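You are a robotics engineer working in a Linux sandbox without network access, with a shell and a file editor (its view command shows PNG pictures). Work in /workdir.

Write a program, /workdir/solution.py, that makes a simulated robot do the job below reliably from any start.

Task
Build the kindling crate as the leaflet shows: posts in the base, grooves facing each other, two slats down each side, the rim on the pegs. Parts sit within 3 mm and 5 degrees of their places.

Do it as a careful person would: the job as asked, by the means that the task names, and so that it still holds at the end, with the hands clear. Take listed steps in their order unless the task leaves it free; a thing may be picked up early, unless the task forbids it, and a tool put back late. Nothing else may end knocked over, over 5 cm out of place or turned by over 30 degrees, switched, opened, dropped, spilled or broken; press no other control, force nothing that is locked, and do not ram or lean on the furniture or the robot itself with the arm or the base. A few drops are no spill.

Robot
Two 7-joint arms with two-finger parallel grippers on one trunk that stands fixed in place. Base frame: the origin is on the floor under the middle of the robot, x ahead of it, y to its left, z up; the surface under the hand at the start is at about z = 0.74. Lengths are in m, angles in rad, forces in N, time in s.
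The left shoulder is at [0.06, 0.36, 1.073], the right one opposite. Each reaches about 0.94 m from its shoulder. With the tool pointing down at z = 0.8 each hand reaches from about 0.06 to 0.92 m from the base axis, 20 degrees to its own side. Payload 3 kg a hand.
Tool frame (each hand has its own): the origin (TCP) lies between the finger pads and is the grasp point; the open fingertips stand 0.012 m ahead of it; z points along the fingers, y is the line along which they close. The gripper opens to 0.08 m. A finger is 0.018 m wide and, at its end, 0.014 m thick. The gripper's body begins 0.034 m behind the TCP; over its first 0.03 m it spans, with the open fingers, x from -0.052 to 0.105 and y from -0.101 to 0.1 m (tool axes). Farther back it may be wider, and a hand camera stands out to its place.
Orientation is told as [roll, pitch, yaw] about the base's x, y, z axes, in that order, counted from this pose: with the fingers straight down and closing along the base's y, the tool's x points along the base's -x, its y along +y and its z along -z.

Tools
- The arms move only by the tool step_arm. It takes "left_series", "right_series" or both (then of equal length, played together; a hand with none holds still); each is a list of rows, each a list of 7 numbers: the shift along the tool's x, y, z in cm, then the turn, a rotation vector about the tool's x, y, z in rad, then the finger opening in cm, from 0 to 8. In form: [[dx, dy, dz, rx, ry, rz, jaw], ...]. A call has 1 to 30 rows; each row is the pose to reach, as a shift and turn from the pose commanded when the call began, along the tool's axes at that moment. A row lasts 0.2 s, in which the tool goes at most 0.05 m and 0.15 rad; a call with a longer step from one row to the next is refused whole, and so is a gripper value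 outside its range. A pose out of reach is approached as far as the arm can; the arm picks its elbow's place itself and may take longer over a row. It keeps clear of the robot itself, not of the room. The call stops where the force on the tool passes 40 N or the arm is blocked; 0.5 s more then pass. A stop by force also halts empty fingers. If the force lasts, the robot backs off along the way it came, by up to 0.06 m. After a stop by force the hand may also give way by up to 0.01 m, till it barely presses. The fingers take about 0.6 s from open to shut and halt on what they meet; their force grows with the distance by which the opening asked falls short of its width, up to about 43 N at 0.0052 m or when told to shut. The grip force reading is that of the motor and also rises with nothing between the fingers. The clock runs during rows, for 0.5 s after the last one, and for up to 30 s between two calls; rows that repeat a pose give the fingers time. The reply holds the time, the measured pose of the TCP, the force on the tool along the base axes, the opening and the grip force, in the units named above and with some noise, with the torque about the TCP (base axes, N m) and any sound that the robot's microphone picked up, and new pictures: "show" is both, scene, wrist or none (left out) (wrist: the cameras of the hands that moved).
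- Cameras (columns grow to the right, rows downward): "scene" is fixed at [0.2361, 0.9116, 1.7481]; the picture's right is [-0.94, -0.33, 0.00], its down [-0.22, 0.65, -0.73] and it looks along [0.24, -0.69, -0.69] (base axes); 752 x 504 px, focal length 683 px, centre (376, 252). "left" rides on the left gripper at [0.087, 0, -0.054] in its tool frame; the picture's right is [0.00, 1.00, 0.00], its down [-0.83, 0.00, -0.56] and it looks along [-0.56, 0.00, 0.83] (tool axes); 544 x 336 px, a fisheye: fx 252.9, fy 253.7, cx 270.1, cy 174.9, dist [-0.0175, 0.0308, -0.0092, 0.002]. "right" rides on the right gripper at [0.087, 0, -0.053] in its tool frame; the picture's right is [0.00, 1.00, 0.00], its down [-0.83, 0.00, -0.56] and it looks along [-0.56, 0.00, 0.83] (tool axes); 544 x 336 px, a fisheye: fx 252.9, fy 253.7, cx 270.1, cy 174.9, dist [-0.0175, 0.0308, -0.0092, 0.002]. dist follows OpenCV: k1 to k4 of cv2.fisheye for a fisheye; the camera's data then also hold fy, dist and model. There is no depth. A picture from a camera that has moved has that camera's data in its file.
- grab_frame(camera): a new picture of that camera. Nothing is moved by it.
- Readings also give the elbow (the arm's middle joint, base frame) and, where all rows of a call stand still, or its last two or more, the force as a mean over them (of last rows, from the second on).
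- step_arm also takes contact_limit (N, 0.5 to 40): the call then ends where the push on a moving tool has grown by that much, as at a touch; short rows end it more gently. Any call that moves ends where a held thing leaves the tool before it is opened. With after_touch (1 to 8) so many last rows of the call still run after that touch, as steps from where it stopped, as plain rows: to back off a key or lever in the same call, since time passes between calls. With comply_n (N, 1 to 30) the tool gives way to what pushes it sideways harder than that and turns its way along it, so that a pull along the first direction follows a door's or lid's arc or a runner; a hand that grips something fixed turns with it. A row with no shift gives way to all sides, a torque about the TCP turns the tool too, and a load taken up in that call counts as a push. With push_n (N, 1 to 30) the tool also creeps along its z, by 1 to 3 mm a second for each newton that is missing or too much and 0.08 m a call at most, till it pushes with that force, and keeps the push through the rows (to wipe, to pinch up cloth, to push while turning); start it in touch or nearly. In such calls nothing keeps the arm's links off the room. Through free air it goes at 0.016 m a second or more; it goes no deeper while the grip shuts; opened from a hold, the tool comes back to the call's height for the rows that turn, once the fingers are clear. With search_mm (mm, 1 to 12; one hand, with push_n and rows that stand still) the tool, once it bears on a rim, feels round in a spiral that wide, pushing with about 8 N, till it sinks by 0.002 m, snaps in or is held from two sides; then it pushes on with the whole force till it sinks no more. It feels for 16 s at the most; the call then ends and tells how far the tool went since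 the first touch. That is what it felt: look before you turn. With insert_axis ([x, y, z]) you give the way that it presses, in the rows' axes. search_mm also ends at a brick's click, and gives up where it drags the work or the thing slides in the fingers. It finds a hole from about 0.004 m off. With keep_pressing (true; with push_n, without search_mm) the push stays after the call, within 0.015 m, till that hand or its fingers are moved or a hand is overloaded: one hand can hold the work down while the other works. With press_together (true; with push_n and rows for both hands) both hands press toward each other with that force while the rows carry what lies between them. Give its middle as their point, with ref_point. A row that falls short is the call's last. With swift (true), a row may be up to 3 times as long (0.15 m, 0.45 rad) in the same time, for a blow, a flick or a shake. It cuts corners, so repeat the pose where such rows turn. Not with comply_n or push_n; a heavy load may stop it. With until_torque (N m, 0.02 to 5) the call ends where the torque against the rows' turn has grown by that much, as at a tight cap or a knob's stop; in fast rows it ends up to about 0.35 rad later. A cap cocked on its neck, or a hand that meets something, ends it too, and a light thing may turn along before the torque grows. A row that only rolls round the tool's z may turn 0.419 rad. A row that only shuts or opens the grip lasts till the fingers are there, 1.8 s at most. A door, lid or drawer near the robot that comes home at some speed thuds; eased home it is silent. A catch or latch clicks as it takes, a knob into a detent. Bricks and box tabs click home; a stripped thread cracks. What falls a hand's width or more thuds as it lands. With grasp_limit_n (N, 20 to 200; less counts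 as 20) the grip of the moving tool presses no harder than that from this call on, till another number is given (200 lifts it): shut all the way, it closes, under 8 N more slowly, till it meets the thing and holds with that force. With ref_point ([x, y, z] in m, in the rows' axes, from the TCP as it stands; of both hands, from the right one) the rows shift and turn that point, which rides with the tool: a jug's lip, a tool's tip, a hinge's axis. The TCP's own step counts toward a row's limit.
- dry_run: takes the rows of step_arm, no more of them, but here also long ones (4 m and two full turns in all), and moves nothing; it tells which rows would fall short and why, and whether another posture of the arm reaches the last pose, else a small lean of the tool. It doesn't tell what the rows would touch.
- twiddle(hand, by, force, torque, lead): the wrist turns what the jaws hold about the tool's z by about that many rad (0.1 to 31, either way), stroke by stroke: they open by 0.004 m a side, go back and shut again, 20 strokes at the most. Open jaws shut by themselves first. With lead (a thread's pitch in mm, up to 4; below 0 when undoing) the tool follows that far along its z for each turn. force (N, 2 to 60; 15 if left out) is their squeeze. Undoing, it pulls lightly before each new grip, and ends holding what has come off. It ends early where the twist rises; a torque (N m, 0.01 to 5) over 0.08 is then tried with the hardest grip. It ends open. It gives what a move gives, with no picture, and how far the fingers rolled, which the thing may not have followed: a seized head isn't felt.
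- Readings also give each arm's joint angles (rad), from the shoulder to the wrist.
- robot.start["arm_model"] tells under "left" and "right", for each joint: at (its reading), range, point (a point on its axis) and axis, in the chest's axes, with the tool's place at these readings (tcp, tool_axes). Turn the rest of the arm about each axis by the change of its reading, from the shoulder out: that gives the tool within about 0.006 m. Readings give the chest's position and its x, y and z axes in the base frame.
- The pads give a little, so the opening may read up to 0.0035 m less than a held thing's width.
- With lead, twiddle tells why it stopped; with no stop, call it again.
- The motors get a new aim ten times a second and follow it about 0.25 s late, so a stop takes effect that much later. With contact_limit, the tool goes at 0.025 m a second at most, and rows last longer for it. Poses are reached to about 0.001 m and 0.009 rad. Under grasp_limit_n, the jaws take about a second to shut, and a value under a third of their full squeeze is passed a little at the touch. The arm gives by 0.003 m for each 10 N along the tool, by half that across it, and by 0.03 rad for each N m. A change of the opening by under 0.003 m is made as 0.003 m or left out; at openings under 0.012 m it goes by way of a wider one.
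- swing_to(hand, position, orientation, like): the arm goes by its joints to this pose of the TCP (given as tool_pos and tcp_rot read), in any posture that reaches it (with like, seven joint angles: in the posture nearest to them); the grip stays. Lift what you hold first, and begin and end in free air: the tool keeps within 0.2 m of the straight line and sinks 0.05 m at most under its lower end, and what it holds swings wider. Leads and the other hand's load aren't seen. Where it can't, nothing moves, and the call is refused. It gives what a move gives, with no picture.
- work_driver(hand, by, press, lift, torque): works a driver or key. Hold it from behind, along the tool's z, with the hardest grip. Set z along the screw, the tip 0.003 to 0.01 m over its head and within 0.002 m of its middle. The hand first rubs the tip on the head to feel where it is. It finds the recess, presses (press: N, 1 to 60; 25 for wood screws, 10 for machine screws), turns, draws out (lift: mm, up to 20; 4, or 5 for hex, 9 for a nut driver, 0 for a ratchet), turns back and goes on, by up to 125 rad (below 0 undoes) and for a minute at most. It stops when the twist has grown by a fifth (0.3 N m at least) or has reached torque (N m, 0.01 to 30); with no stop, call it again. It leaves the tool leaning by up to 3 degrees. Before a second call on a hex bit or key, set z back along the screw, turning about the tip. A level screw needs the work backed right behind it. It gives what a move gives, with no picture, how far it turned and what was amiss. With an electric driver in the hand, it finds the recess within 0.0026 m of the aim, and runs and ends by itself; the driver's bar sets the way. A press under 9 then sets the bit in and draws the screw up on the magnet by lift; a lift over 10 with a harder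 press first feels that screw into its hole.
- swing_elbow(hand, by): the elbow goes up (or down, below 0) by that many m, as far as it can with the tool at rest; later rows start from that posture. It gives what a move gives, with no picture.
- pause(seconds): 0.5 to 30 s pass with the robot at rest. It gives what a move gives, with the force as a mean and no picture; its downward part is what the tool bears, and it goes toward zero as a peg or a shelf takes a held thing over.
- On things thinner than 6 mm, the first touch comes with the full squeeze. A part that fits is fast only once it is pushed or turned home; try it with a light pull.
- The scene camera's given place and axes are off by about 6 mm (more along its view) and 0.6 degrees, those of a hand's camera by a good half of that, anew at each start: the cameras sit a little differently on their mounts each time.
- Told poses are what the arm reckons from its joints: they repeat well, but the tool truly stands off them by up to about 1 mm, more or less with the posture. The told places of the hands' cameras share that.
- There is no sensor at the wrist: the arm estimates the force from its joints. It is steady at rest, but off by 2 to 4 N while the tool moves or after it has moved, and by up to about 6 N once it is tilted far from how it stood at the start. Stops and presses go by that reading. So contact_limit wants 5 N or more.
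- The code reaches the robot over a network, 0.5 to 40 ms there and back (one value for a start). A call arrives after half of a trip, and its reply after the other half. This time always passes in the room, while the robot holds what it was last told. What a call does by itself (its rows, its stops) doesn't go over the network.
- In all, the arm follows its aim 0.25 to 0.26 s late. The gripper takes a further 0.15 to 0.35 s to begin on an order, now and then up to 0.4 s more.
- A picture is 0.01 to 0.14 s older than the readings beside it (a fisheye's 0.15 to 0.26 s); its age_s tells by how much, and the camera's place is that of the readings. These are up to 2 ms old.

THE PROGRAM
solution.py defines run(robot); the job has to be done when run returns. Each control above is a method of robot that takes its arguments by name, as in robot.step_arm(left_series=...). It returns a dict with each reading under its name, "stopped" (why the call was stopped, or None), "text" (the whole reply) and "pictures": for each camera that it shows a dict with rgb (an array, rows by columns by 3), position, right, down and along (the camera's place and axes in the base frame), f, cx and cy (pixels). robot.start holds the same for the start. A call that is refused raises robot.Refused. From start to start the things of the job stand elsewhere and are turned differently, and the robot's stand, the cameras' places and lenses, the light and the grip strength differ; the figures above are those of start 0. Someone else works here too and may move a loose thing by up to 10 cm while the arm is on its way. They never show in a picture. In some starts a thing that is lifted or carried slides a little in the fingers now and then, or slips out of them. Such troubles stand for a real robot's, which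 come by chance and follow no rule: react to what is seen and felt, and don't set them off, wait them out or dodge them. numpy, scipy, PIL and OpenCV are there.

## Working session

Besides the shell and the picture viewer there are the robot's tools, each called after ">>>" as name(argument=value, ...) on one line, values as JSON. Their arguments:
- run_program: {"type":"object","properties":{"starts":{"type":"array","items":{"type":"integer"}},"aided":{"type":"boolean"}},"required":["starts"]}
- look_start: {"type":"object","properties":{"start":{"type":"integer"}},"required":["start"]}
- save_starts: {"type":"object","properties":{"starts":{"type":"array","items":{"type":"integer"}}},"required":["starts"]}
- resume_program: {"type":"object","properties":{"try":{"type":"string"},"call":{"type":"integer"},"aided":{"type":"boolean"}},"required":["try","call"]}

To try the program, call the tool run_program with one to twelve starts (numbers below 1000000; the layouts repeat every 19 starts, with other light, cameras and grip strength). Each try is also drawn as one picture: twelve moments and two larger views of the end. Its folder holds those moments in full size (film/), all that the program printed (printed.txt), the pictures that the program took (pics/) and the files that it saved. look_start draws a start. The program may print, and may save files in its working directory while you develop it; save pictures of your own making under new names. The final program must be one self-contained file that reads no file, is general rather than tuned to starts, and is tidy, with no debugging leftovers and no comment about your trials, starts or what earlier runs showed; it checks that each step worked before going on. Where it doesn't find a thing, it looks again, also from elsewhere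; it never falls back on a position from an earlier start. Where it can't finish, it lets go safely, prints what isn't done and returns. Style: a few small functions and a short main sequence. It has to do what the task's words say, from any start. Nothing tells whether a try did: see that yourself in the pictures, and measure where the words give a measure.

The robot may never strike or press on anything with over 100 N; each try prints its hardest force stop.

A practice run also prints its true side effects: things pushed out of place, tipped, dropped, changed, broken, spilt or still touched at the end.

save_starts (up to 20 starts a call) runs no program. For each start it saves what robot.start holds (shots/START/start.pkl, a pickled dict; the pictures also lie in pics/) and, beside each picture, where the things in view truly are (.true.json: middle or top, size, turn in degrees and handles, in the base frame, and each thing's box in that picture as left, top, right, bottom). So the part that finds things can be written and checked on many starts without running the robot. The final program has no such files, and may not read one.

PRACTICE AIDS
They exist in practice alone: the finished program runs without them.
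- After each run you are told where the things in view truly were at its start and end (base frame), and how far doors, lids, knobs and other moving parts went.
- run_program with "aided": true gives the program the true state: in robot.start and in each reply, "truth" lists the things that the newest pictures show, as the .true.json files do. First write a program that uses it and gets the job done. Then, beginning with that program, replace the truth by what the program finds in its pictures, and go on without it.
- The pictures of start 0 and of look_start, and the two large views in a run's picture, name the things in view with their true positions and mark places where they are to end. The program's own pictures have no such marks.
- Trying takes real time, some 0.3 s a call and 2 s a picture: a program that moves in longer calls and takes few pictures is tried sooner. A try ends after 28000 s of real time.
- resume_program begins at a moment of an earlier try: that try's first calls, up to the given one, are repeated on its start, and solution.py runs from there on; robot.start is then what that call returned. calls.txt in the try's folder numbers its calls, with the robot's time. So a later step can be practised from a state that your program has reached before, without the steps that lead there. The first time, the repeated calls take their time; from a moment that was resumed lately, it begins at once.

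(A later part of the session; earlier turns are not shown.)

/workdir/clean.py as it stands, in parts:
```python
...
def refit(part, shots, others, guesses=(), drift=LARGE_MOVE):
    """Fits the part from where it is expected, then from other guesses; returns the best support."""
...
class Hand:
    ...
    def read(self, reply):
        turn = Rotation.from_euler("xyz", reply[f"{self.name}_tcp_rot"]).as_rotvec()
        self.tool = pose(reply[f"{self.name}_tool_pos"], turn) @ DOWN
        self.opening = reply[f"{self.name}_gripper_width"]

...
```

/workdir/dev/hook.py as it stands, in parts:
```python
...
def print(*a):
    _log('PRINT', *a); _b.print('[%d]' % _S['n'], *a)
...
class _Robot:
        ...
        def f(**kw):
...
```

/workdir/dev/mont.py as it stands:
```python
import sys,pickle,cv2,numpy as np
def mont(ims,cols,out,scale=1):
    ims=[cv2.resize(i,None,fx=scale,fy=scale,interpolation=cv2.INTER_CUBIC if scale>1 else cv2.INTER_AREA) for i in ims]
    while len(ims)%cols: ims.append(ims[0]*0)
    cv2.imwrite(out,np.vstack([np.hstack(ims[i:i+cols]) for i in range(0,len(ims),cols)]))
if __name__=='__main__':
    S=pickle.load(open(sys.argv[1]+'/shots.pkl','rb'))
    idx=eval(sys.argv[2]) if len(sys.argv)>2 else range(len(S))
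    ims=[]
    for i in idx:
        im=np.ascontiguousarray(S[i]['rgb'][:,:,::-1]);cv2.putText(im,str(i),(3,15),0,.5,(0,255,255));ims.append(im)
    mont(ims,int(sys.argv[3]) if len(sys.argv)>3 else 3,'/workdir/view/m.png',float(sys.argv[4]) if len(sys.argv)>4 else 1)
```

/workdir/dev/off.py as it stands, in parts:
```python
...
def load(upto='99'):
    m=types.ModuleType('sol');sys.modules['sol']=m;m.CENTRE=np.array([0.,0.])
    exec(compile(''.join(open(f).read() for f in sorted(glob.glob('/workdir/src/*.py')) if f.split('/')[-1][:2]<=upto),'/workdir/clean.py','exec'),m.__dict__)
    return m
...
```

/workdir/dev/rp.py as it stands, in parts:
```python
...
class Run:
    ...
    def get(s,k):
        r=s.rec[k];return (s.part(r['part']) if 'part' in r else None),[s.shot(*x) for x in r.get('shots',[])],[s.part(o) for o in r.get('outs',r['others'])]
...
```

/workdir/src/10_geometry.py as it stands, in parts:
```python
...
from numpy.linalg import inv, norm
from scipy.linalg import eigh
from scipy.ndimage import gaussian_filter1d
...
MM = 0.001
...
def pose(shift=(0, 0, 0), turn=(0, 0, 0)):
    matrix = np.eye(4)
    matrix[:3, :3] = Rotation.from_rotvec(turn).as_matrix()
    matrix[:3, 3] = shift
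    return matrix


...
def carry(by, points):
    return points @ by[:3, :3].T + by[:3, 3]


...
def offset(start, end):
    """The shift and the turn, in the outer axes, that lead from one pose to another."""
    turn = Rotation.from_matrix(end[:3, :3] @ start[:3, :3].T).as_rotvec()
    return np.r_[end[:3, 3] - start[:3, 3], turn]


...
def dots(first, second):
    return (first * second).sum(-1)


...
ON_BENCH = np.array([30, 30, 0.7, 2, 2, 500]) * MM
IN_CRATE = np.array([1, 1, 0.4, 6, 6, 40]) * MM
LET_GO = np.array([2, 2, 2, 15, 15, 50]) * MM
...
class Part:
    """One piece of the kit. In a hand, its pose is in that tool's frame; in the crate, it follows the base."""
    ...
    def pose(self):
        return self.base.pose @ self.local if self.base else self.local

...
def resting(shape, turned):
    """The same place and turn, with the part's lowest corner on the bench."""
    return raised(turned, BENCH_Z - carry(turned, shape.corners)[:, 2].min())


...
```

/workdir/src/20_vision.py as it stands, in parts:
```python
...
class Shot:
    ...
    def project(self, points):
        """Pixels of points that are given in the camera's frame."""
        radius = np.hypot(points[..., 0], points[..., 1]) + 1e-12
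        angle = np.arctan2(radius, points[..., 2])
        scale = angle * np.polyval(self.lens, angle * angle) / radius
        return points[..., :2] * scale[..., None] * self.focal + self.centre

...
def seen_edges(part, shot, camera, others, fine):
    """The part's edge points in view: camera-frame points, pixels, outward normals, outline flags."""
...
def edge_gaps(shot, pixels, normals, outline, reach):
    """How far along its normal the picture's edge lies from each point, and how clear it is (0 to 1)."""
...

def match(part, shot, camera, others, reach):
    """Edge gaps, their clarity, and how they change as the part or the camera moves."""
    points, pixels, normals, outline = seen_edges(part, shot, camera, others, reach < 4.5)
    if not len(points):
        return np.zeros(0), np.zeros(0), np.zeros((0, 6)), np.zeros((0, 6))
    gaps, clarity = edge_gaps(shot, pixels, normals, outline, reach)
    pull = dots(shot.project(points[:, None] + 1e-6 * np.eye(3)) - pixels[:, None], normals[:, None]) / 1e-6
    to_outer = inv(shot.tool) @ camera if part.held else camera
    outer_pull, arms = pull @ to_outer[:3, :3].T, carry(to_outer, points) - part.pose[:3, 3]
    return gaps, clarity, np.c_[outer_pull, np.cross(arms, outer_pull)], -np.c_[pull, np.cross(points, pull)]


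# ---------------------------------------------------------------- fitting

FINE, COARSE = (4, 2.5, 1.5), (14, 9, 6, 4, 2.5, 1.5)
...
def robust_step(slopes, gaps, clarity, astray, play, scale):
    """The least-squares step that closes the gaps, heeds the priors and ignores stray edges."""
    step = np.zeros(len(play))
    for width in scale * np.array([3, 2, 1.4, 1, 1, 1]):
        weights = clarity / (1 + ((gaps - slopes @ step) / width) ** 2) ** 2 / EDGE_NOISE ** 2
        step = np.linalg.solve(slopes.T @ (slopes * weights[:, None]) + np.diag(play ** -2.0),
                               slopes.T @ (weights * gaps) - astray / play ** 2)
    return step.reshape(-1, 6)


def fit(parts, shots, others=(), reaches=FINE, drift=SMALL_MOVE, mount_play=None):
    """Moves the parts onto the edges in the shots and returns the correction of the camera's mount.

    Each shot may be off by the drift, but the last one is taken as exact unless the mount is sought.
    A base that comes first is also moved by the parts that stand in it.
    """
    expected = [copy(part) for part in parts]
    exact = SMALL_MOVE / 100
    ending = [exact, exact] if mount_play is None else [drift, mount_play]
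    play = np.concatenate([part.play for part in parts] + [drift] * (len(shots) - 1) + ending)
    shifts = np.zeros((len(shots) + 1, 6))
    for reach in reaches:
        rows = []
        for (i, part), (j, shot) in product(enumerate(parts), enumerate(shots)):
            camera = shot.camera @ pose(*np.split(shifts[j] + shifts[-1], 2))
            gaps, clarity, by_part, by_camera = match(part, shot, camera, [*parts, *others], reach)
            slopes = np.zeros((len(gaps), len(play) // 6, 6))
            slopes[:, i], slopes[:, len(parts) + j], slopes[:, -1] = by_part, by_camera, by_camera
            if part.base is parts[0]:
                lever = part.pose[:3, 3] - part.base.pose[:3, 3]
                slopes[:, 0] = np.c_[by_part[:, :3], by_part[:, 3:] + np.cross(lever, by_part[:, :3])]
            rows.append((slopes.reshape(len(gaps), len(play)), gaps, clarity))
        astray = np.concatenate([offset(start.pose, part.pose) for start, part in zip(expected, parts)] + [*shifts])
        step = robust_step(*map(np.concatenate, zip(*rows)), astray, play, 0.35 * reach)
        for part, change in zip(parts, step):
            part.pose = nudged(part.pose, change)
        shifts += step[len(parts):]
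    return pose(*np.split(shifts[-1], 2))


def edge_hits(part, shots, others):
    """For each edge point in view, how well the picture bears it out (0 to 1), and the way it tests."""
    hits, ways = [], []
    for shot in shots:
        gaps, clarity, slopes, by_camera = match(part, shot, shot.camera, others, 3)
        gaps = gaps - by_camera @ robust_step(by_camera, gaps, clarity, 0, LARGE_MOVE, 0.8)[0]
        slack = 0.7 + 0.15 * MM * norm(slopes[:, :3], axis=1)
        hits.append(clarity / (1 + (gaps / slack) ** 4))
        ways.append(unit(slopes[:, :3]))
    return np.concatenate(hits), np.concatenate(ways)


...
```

```bash
cd /workdir && python - <<'E'
import pickle,numpy as np
D=pickle.load(open('runs/009_start6/e.pkl','rb'))
for k,v in D.items():
    v=np.array(v);print(k,'mean',v.mean(0).round(2),'sd',v.std(0).round(2),'dsd',(np.diff(v,axis=0).std(0)/1.414).round(2))
    for c in ((0,1,2) if k in('z1.5/0.0450','z2.5/0.0450') else (5,) if k[0]=='y' else (0,)): print('    ',' '.join('%d'%round(x*(10 if c<3 else 1)) for x in v[:,c]))
E
```

```text
z1.5/0.0450 mean [-0.07  0.21  0.09  1.91  0.85  2.73] sd [0.3  0.34 0.17 0.38 0.61 0.39] dsd [0.23 0.24 0.2  0.14 0.25 0.4 ]
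     0 -2 -1 -1 -1 1 -4 -2 -2 -3 -4 -2 -4 -4 -1 -4 -3 8 3 4 1 3 2
     5 5 7 9 8 -5 -3 -2 0 -1 1 1 3 3 5 4 5 -1 1 0 1 1 2
     1 1 1 1 3 -4 2 0 -1 1 1 2 0 1 2 2 3 1 1 2 -1 4 -2
z2.5/0.0450 mean [0.25 0.67 0.56 1.14 1.07 2.58] sd [0.14 0.36 0.33 0.06 0.92 0.33] dsd [0.11 0.12 0.19 0.05 0.75 0.27]
     2 3 1 1 2 2 2 2 2 4 2 3 1 0 1 3 4 3 1 3 6 4 5
     0 4 3 2 3 3 5 2 7 7 7 7 6 6 7 8 9 10 9 12 13 12 13
     5 -3 1 3 3 4 4 6 6 6 7 4 0 5 7 7 8 7 11 10 10 9 9
z5.0/0.0450 mean [0.03 1.17 0.74 1.83 0.94 2.66] sd [0.28 0.27 0.28 0.45 0.94 0.36] dsd [0.2  0.27 0.25 0.16 0.94 0.36]
     3 3 3 2 3 5 0 -1 -1 2 4 -1 1 -1 0 1 4 -4 -4 -2 -3 -5 -1
z5.0/0.0020 mean [0.34 0.87 0.8  2.17 1.41 2.44] sd [0.26 0.2  0.2  0.05 0.71 0.26] dsd [0.18 0.18 0.19 0.05 0.69 0.25]
     -5 2 3 3 5 6 6 6 7 3 6 5 3 3 5 5 5 -1 2 3 3 1 2
z5.0/0.0021 mean [0.28 0.52 0.88 2.13 0.92 2.66] sd [0.24 0.2  0.21 0.04 0.57 0.24] dsd [0.14 0.18 0.21 0.04 0.51 0.25]
     0 -3 -2 1 1 3 1 2 2 4 5 7 2 2 3 6 3 5 6 5 4 3 4
y15 mean [-0.05  0.68  0.87  2.25  1.6   2.5 ] sd [0.27 0.29 0.32 0.22 0.48 0.47] dsd [0.25 0.31 0.32 0.16 0.35 0.41]
     4 2 2 3 2 2 2 2 2 2 2 2 2 2 2
y30 mean [-0.04  0.79  0.85  2.12  1.74  2.45] sd [0.3  0.25 0.24 0.25 0.02 0.5 ] dsd [0.3  0.19 0.27 0.27 0.02 0.53]
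     2 2 2 2 2 2 2 2 2 2 2 4 2 2 2
y60 mean [0.07 0.56 0.85 1.97 1.5  2.54] sd [0.18 0.27 0.31 0.39 0.64 0.53] dsd [0.18 0.28 0.29 0.19 0.71 0.59]
     2 2 2 2 2 3 2 2 3 2 2 4 2 2 2
yaw4 mean [-0.26  0.93  0.92  1.84  1.71 -1.05] sd [0.15 0.08 0.05 0.42 0.32 2.59] dsd [0.07 0.02 0.05 0.16 0.24 3.06]
     2 -2 -6 -1 -5 0 -4 0 -4 1 -3 1 -3 2 -2 3 -1
yaw12 mean [-0.14  0.63  0.94  1.87  1.88  0.98] sd [0.1  0.11 0.1  0.32 0.75 1.96] dsd [0.07 0.06 0.05 0.32 0.37 2.33]
     1 -1 0 -3 1 3 -1 3 0 2 -1 4 1 -2 3 0 3
yaw40 mean [-0.02  0.79  0.99  1.19  2.16  1.32] sd [0.19 0.19 0.3  1.23 1.97 2.98] dsd [0.14 0.05 0.21 0.52 0.45 3.15]
     3 5 5 5 0 2 1 -1 -1 -2 5 -2 5 -1 -4 3 -2
```

```bash
cd /workdir/dev && cat > t4.py <<'E'
from rp import *
for name in ('007_start0','007_start1','007_start6'):
    r=Run(name);m=r.m;out=[]
    for k,x in enumerate(r.rec):
        if x['kind']=='refit' and len(x['shots'])==2 and not x['part'][3] and x['part'][2][0]>.02:
            z=[]
            for n in (1,2):
                p,shots,o=r.get(k);p.pose=m.resting(p.shape,m.pose(p.pose[:3,3],(0,0,np.arctan2(p.pose[1,0],p.pose[0,0]))));p0=p.pose;m.refit(p,shots[:n],o,drift=m.SMALL_MOVE);d=m.offset(p0,p.pose)*1000;z.append('%.1f(%.0f)'%(d[2],np.hypot(*d[3:5])))
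            out.append(shots[0].hand.name[0]+p.shape.name[0]+' '+'/'.join(z))
    print(*out,sep='  ')
    out=[];seen=set()
    for k,x in enumerate(r.rec):
        if x['kind']=='crate' and len(x['shots'])==3:
            _,shots,o=r.get(k);b=o[0];b.pose=m.resting(b.shape,m.pose(b.pose[:3,3],(0,0,np.arctan2(b.pose[1,0],b.pose[0,0]))));b0=b.pose;fr=[b]
            for i,p in enumerate(o):
                if p.slot and p.shape is m.POST:
                    sl=min(m.SOCKETS,key=lambda s:np.linalg.norm((b.pose@s.place-p.pose)[:3,3]));o[i]=m.Part(m.POST,b.pose@sl.place,m.IN_CRATE,b,sl);fr.append(o[i])
            m.fit(fr,shots,o,m.COARSE[2:]);print('   ',shots[0].hand.name[0],np.round(m.offset(b0,b.pose)[2:5]*1000,1),*[np.round(m.offset(p.slot.place,p.local)[:3]*1000,1) for p in fr[1:]]) if len(fr)>3 else 0
E
python t4.py; python - <<'E'
p='/workdir/src/20_vision.py';s=open(p).read()
a=s.index('def match');b=s.index('# ---------------------------------------------------------------- fitting')
s=s[:a]+'''def match(part, shot, camera, others, reach):
    """Edge gaps, their clarity, and how they change as the part moves, the camera moves or outlines swell."""
    points, pixels, normals, outline = seen_edges(part, shot, camera, others, reach < 4.5)
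    if not len(points):
        return np.zeros(0), np.zeros(0), np.zeros((0, 6)), np.zeros((0, 6)), np.zeros(0)
    gaps, clarity = edge_gaps(shot, pixels, normals, outline, reach)
    pull = dots(shot.project(points[:, None] + 1e-6 * np.eye(3)) - pixels[:, None], normals[:, None]) / 1e-6
    to_outer = inv(shot.tool) @ camera if part.held else camera
    outer_pull, arms = pull @ to_outer[:3, :3].T, carry(to_outer, points) - part.pose[:3, 3]
    swell = outline * (0.2 + 0.12 * MM * norm(pull, axis=1))
    return gaps, clarity, np.c_[outer_pull, np.cross(arms, outer_pull)], -np.c_[pull, np.cross(points, pull)], swell


'''+s[b:]
s=s.replace("    return step.reshape(-1, 6)\n","    return step\n")
a=s.index('    play = np.concatenate([part.play');b=s.index('        for part, change in zip')
s=s[:a]+'''    play = np.array([part.play for part in parts] + [drift] * (len(shots) - 1) + ending)
    shifts = np.zeros((len(shots) + 1, 6))
    for reach in reaches:
        rows, swells = [], []
        for (i, part), (j, shot) in product(enumerate(parts), enumerate(shots)):
            camera = shot.camera @ pose(*np.split(shifts[j] + shifts[-1], 2))
            gaps, clarity, by_part, by_camera, swell = match(part, shot, camera, [*parts, *others], reach)
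            slopes = np.zeros((len(gaps), *play.shape))
            slopes[:, i], slopes[:, len(parts) + j], slopes[:, -1] = by_part, by_camera, by_camera
            if part.base is parts[0]:
                lever = part.pose[:3, 3] - part.base.pose[:3, 3]
                slopes[:, 0] = np.c_[by_part[:, :3], by_part[:, 3:] + np.cross(lever, by_part[:, :3])]
            rows.append((slopes.reshape(len(gaps), play.size), gaps, clarity))
            swells.append(swell[:, None])
        slopes, gaps, clarity = map(np.concatenate, zip(*rows))
        astray = np.concatenate([offset(start.pose, part.pose) for start, part in zip(expected, parts)]
                                + [*shifts, np.zeros(len(swells))])
        step = robust_step(np.c_[slopes, block_diag(*swells)], gaps, clarity, astray,
                           np.r_[play.ravel(), np.ones(len(swells))], 0.35 * reach)[:play.size].reshape(-1, 6)
'''+s[b:]
s=s.replace("gaps, clarity, slopes, by_camera = match","gaps, clarity, slopes, by_camera, _ = match").replace("LARGE_MOVE, 0.8)[0]","LARGE_MOVE, 0.8)")
open(p,'w').write(s)
p='/workdir/src/10_geometry.py';s=open(p).read()
s=s.replace("import eigh","import block_diag, eigh").replace("IN_CRATE = np.array([1, 1, 0.4, 6, 6, 40])","IN_CRATE = np.array([0.5, 0.5, 0.1, 2, 2, 20])")
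open(p,'w').write(s)
E
echo; python t4.py
```

```text
lp -0.4(1)/0.0(1)  lp -0.2(1)/-0.0(2)  lp 0.4(1)/0.1(2)  lp -0.1(1)/-0.3(2)  rl -0.0(0)/-0.9(0)
    l [0.1 0.  0.7] [0.4 0.2 0. ] [ 0.5  0.2 -0.2] [-0.3  0.1 -0.3]
    r [-0.4 -0.8  0.1] [ 0.5  0.3 -0.2] [ 0. -0.  0.] [ 0.5  0.1 -0.1] [ 0.6  0.1 -0.3]
    r [-0.2 -0.8  0.2] [ 0.4  0.3 -0.3] [0. 0. 0.] [ 0.5  0.1 -0.1] [ 0.6  0.1 -0.3]
    r [-0.5 -0.9  0.3] [-0.   0.2 -0.2] [0. 0. 0.] [ 0.4  0.1 -0.2] [ 0.6  0.  -0.3]
lp -0.6(0)/-1.7(3)  lp -0.6(4)/-1.3(0)  lp -0.4(0)/-0.9(4)  lp -0.3(2)/-0.9(3)  rl 0.0(0)/-1.1(1)
    l [-0.3 -0.2 -0.2] [-0. -0.  0.] [-0.   0.1  0. ] [ 0.1  0.2 -0.2]
    r [-0.4 -1.3 -0.5] [-0.2  0.3 -0.1] [-0.  0.  0.] [ 0.1  0.6 -0.1] [ 0.   0.1 -0.3]
    r [-0.4 -0.8 -0.1] [0.1 0.4 0. ] [-0.  0. -0.] [0.2 0.4 0. ] [ 0.4 -0.2 -0.3]
lp -1.5(2)/-1.3(2)  lp -0.9(2)/-0.6(4)  lp -0.4(2)/-1.0(3)  lp -0.1(0)/-0.9(2)  rl 0.0(0)/-0.9(0)  rl 0.1(0)/-1.1(0)  ll -0.1(0)/-1.7(0)  ll 0.1(0)/-1.4(0)
    l [-0.5  0.3 -0.1] [ 0.6 -0.5 -0.4] [-0. -0. -0.] [-0.  -0.4 -0.1]
    r [-0.5 -0.2 -1.7] [-0.1 -0.3  0. ] [ 1.  -0.6 -0.4] [ 0.4  0.3 -0.2] [0. 0. 0.]
    r [-0.4 -0.7 -1.6] [ 0.2 -0.3  0. ] [ 1.1 -0.4 -0.2] [ 0.6  0.1 -0.2] [-0.  0.  0.]
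    r [-0.6 -0.  -0.3] [ 0.  -0.3 -0.4] [ 0. -0.  0.] [ 0.7 -0.2  0.1] [ 0.9 -0.3  0.1]
    l [-0.5 -0.6  0.3] [-0.  0.  0.] [-0.4 -0.7 -0.3] [-0.  -0.2 -0. ] [ 0.4 -0.1 -0. ]
    l [-0.7 -1.5 -0.2] [ 0. -0.  0.] [-0.4 -0.7 -0.4] [-0.1 -0.1  0.1] [ 0.4  0.1 -0.3]
    l [-0.6 -0.1 -0.3] [-0. -0.  0.] [-0.3 -0.7 -0.2] [ 0.1 -0.5 -0. ] [ 0.4  0.  -0.1]
    l [-0.6 -1.3 -0.1] [0. 0. 0.] [-0.3 -0.6 -0.3] [ 0.  -0.2  0. ] [ 0.4  0.  -0.1]

lp -0.4(1)/0.1(1)  lp 0.1(1)/0.7(2)  lp 0.5(2)/0.2(2)  lp 0.6(3)/0.4(3)  rl -0.0(0)/-0.2(0)
    l [-0.1  0.3  1.3] [ 0.2  0.1 -0. ] [ 0.3  0.3 -0. ] [-0.2  0.1 -0. ]
    r [-0.4 -1.2  1.3] [ 0.4  0.2 -0. ] [-0. -0.  0.] [ 0.4  0.2 -0. ] [ 0.1  0.3 -0. ]
    r [-0.2 -0.7  1.1] [0.4 0.3 0. ] [ 0. -0.  0.] [ 0.4  0.2 -0. ] [ 0.1  0.3 -0. ]
    r [-0.3 -0.9  1.1] [0.  0.2 0. ] [0. 0. 0.] [ 0.4  0.3 -0. ] [ 0.1  0.2 -0. ]
lp -0.3(0)/-0.9(3)  lp -0.4(4)/-0.7(0)  lp 0.2(1)/-0.2(3)  lp -0.1(2)/-0.4(3)  rl 0.0(0)/-0.2(0)
    l [-0.3 -0.3 -0.6] [-0.  0.  0.] [ 0.  -0.1 -0. ] [-0.2  0.3 -0. ]
    r [-0.5 -2.4 -0.3] [-0.1  0.2  0. ] [-0. -0. -0.] [-0.2  0.5  0. ] [ 0.   0.2 -0. ]
    r [-0.5 -1.3  0.2] [0.  0.4 0. ] [-0.  0. -0.] [-0.1  0.3 -0. ] [ 0.3 -0.  -0.1]
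lp -0.8(1)/-1.0(2)  lp -0.1(3)/0.2(3)  lp -0.7(2)/-0.5(3)  lp -0.0(0)/0.4(3)  rl 0.0(0)/-0.1(0)  rl 0.1(0)/-0.0(0)  ll -0.1(0)/-0.5(0)  ll 0.1(0)/-0.2(0)
    l [-0.7  0.9 -0.9] [ 0.3 -0.4 -0.1] [ 0.  0. -0.] [-0.1 -0.3  0. ]
    r [-0.6 -1.4 -3.1] [-0.1 -0.3 -0. ] [ 0.5 -0.4 -0. ] [0.2 0.3 0. ] [0. 0. 0.]
    r [-0.4 -1.4 -3.1] [ 0.1 -0.3 -0. ] [ 0.7 -0.3  0. ] [ 0.5  0.1 -0. ] [0. 0. 0.]
    r [-0.2 -0.9 -1.5] [ 0.2 -0.2 -0.1] [ 0.  0. -0.] [ 0.5 -0.4  0. ] [ 0.5 -0.4  0. ]
    l [-0.3 -0.2  0.5] [ 0. -0.  0.] [-0.3 -0.4 -0. ] [ 0.2 -0.3  0. ] [ 0.3 -0.2 -0. ]
    l [-0.4 -1.2  0.1] [ 0. -0. -0.] [-0.4 -0.5 -0. ] [ 0.  -0.3  0. ] [ 0.4 -0.2 -0. ]
    l [-0.4  1.  -0.6] [ 0. -0.  0.] [-0.2 -0.4 -0. ] [ 0.2 -0.5  0. ] [ 0.4 -0.1 -0. ]
    l [-0.3 -0.7 -0.1] [-0.  0.  0.] [-0.3 -0.5 -0. ] [ 0.1 -0.2  0. ] [ 0.4 -0.2 -0. ]
```

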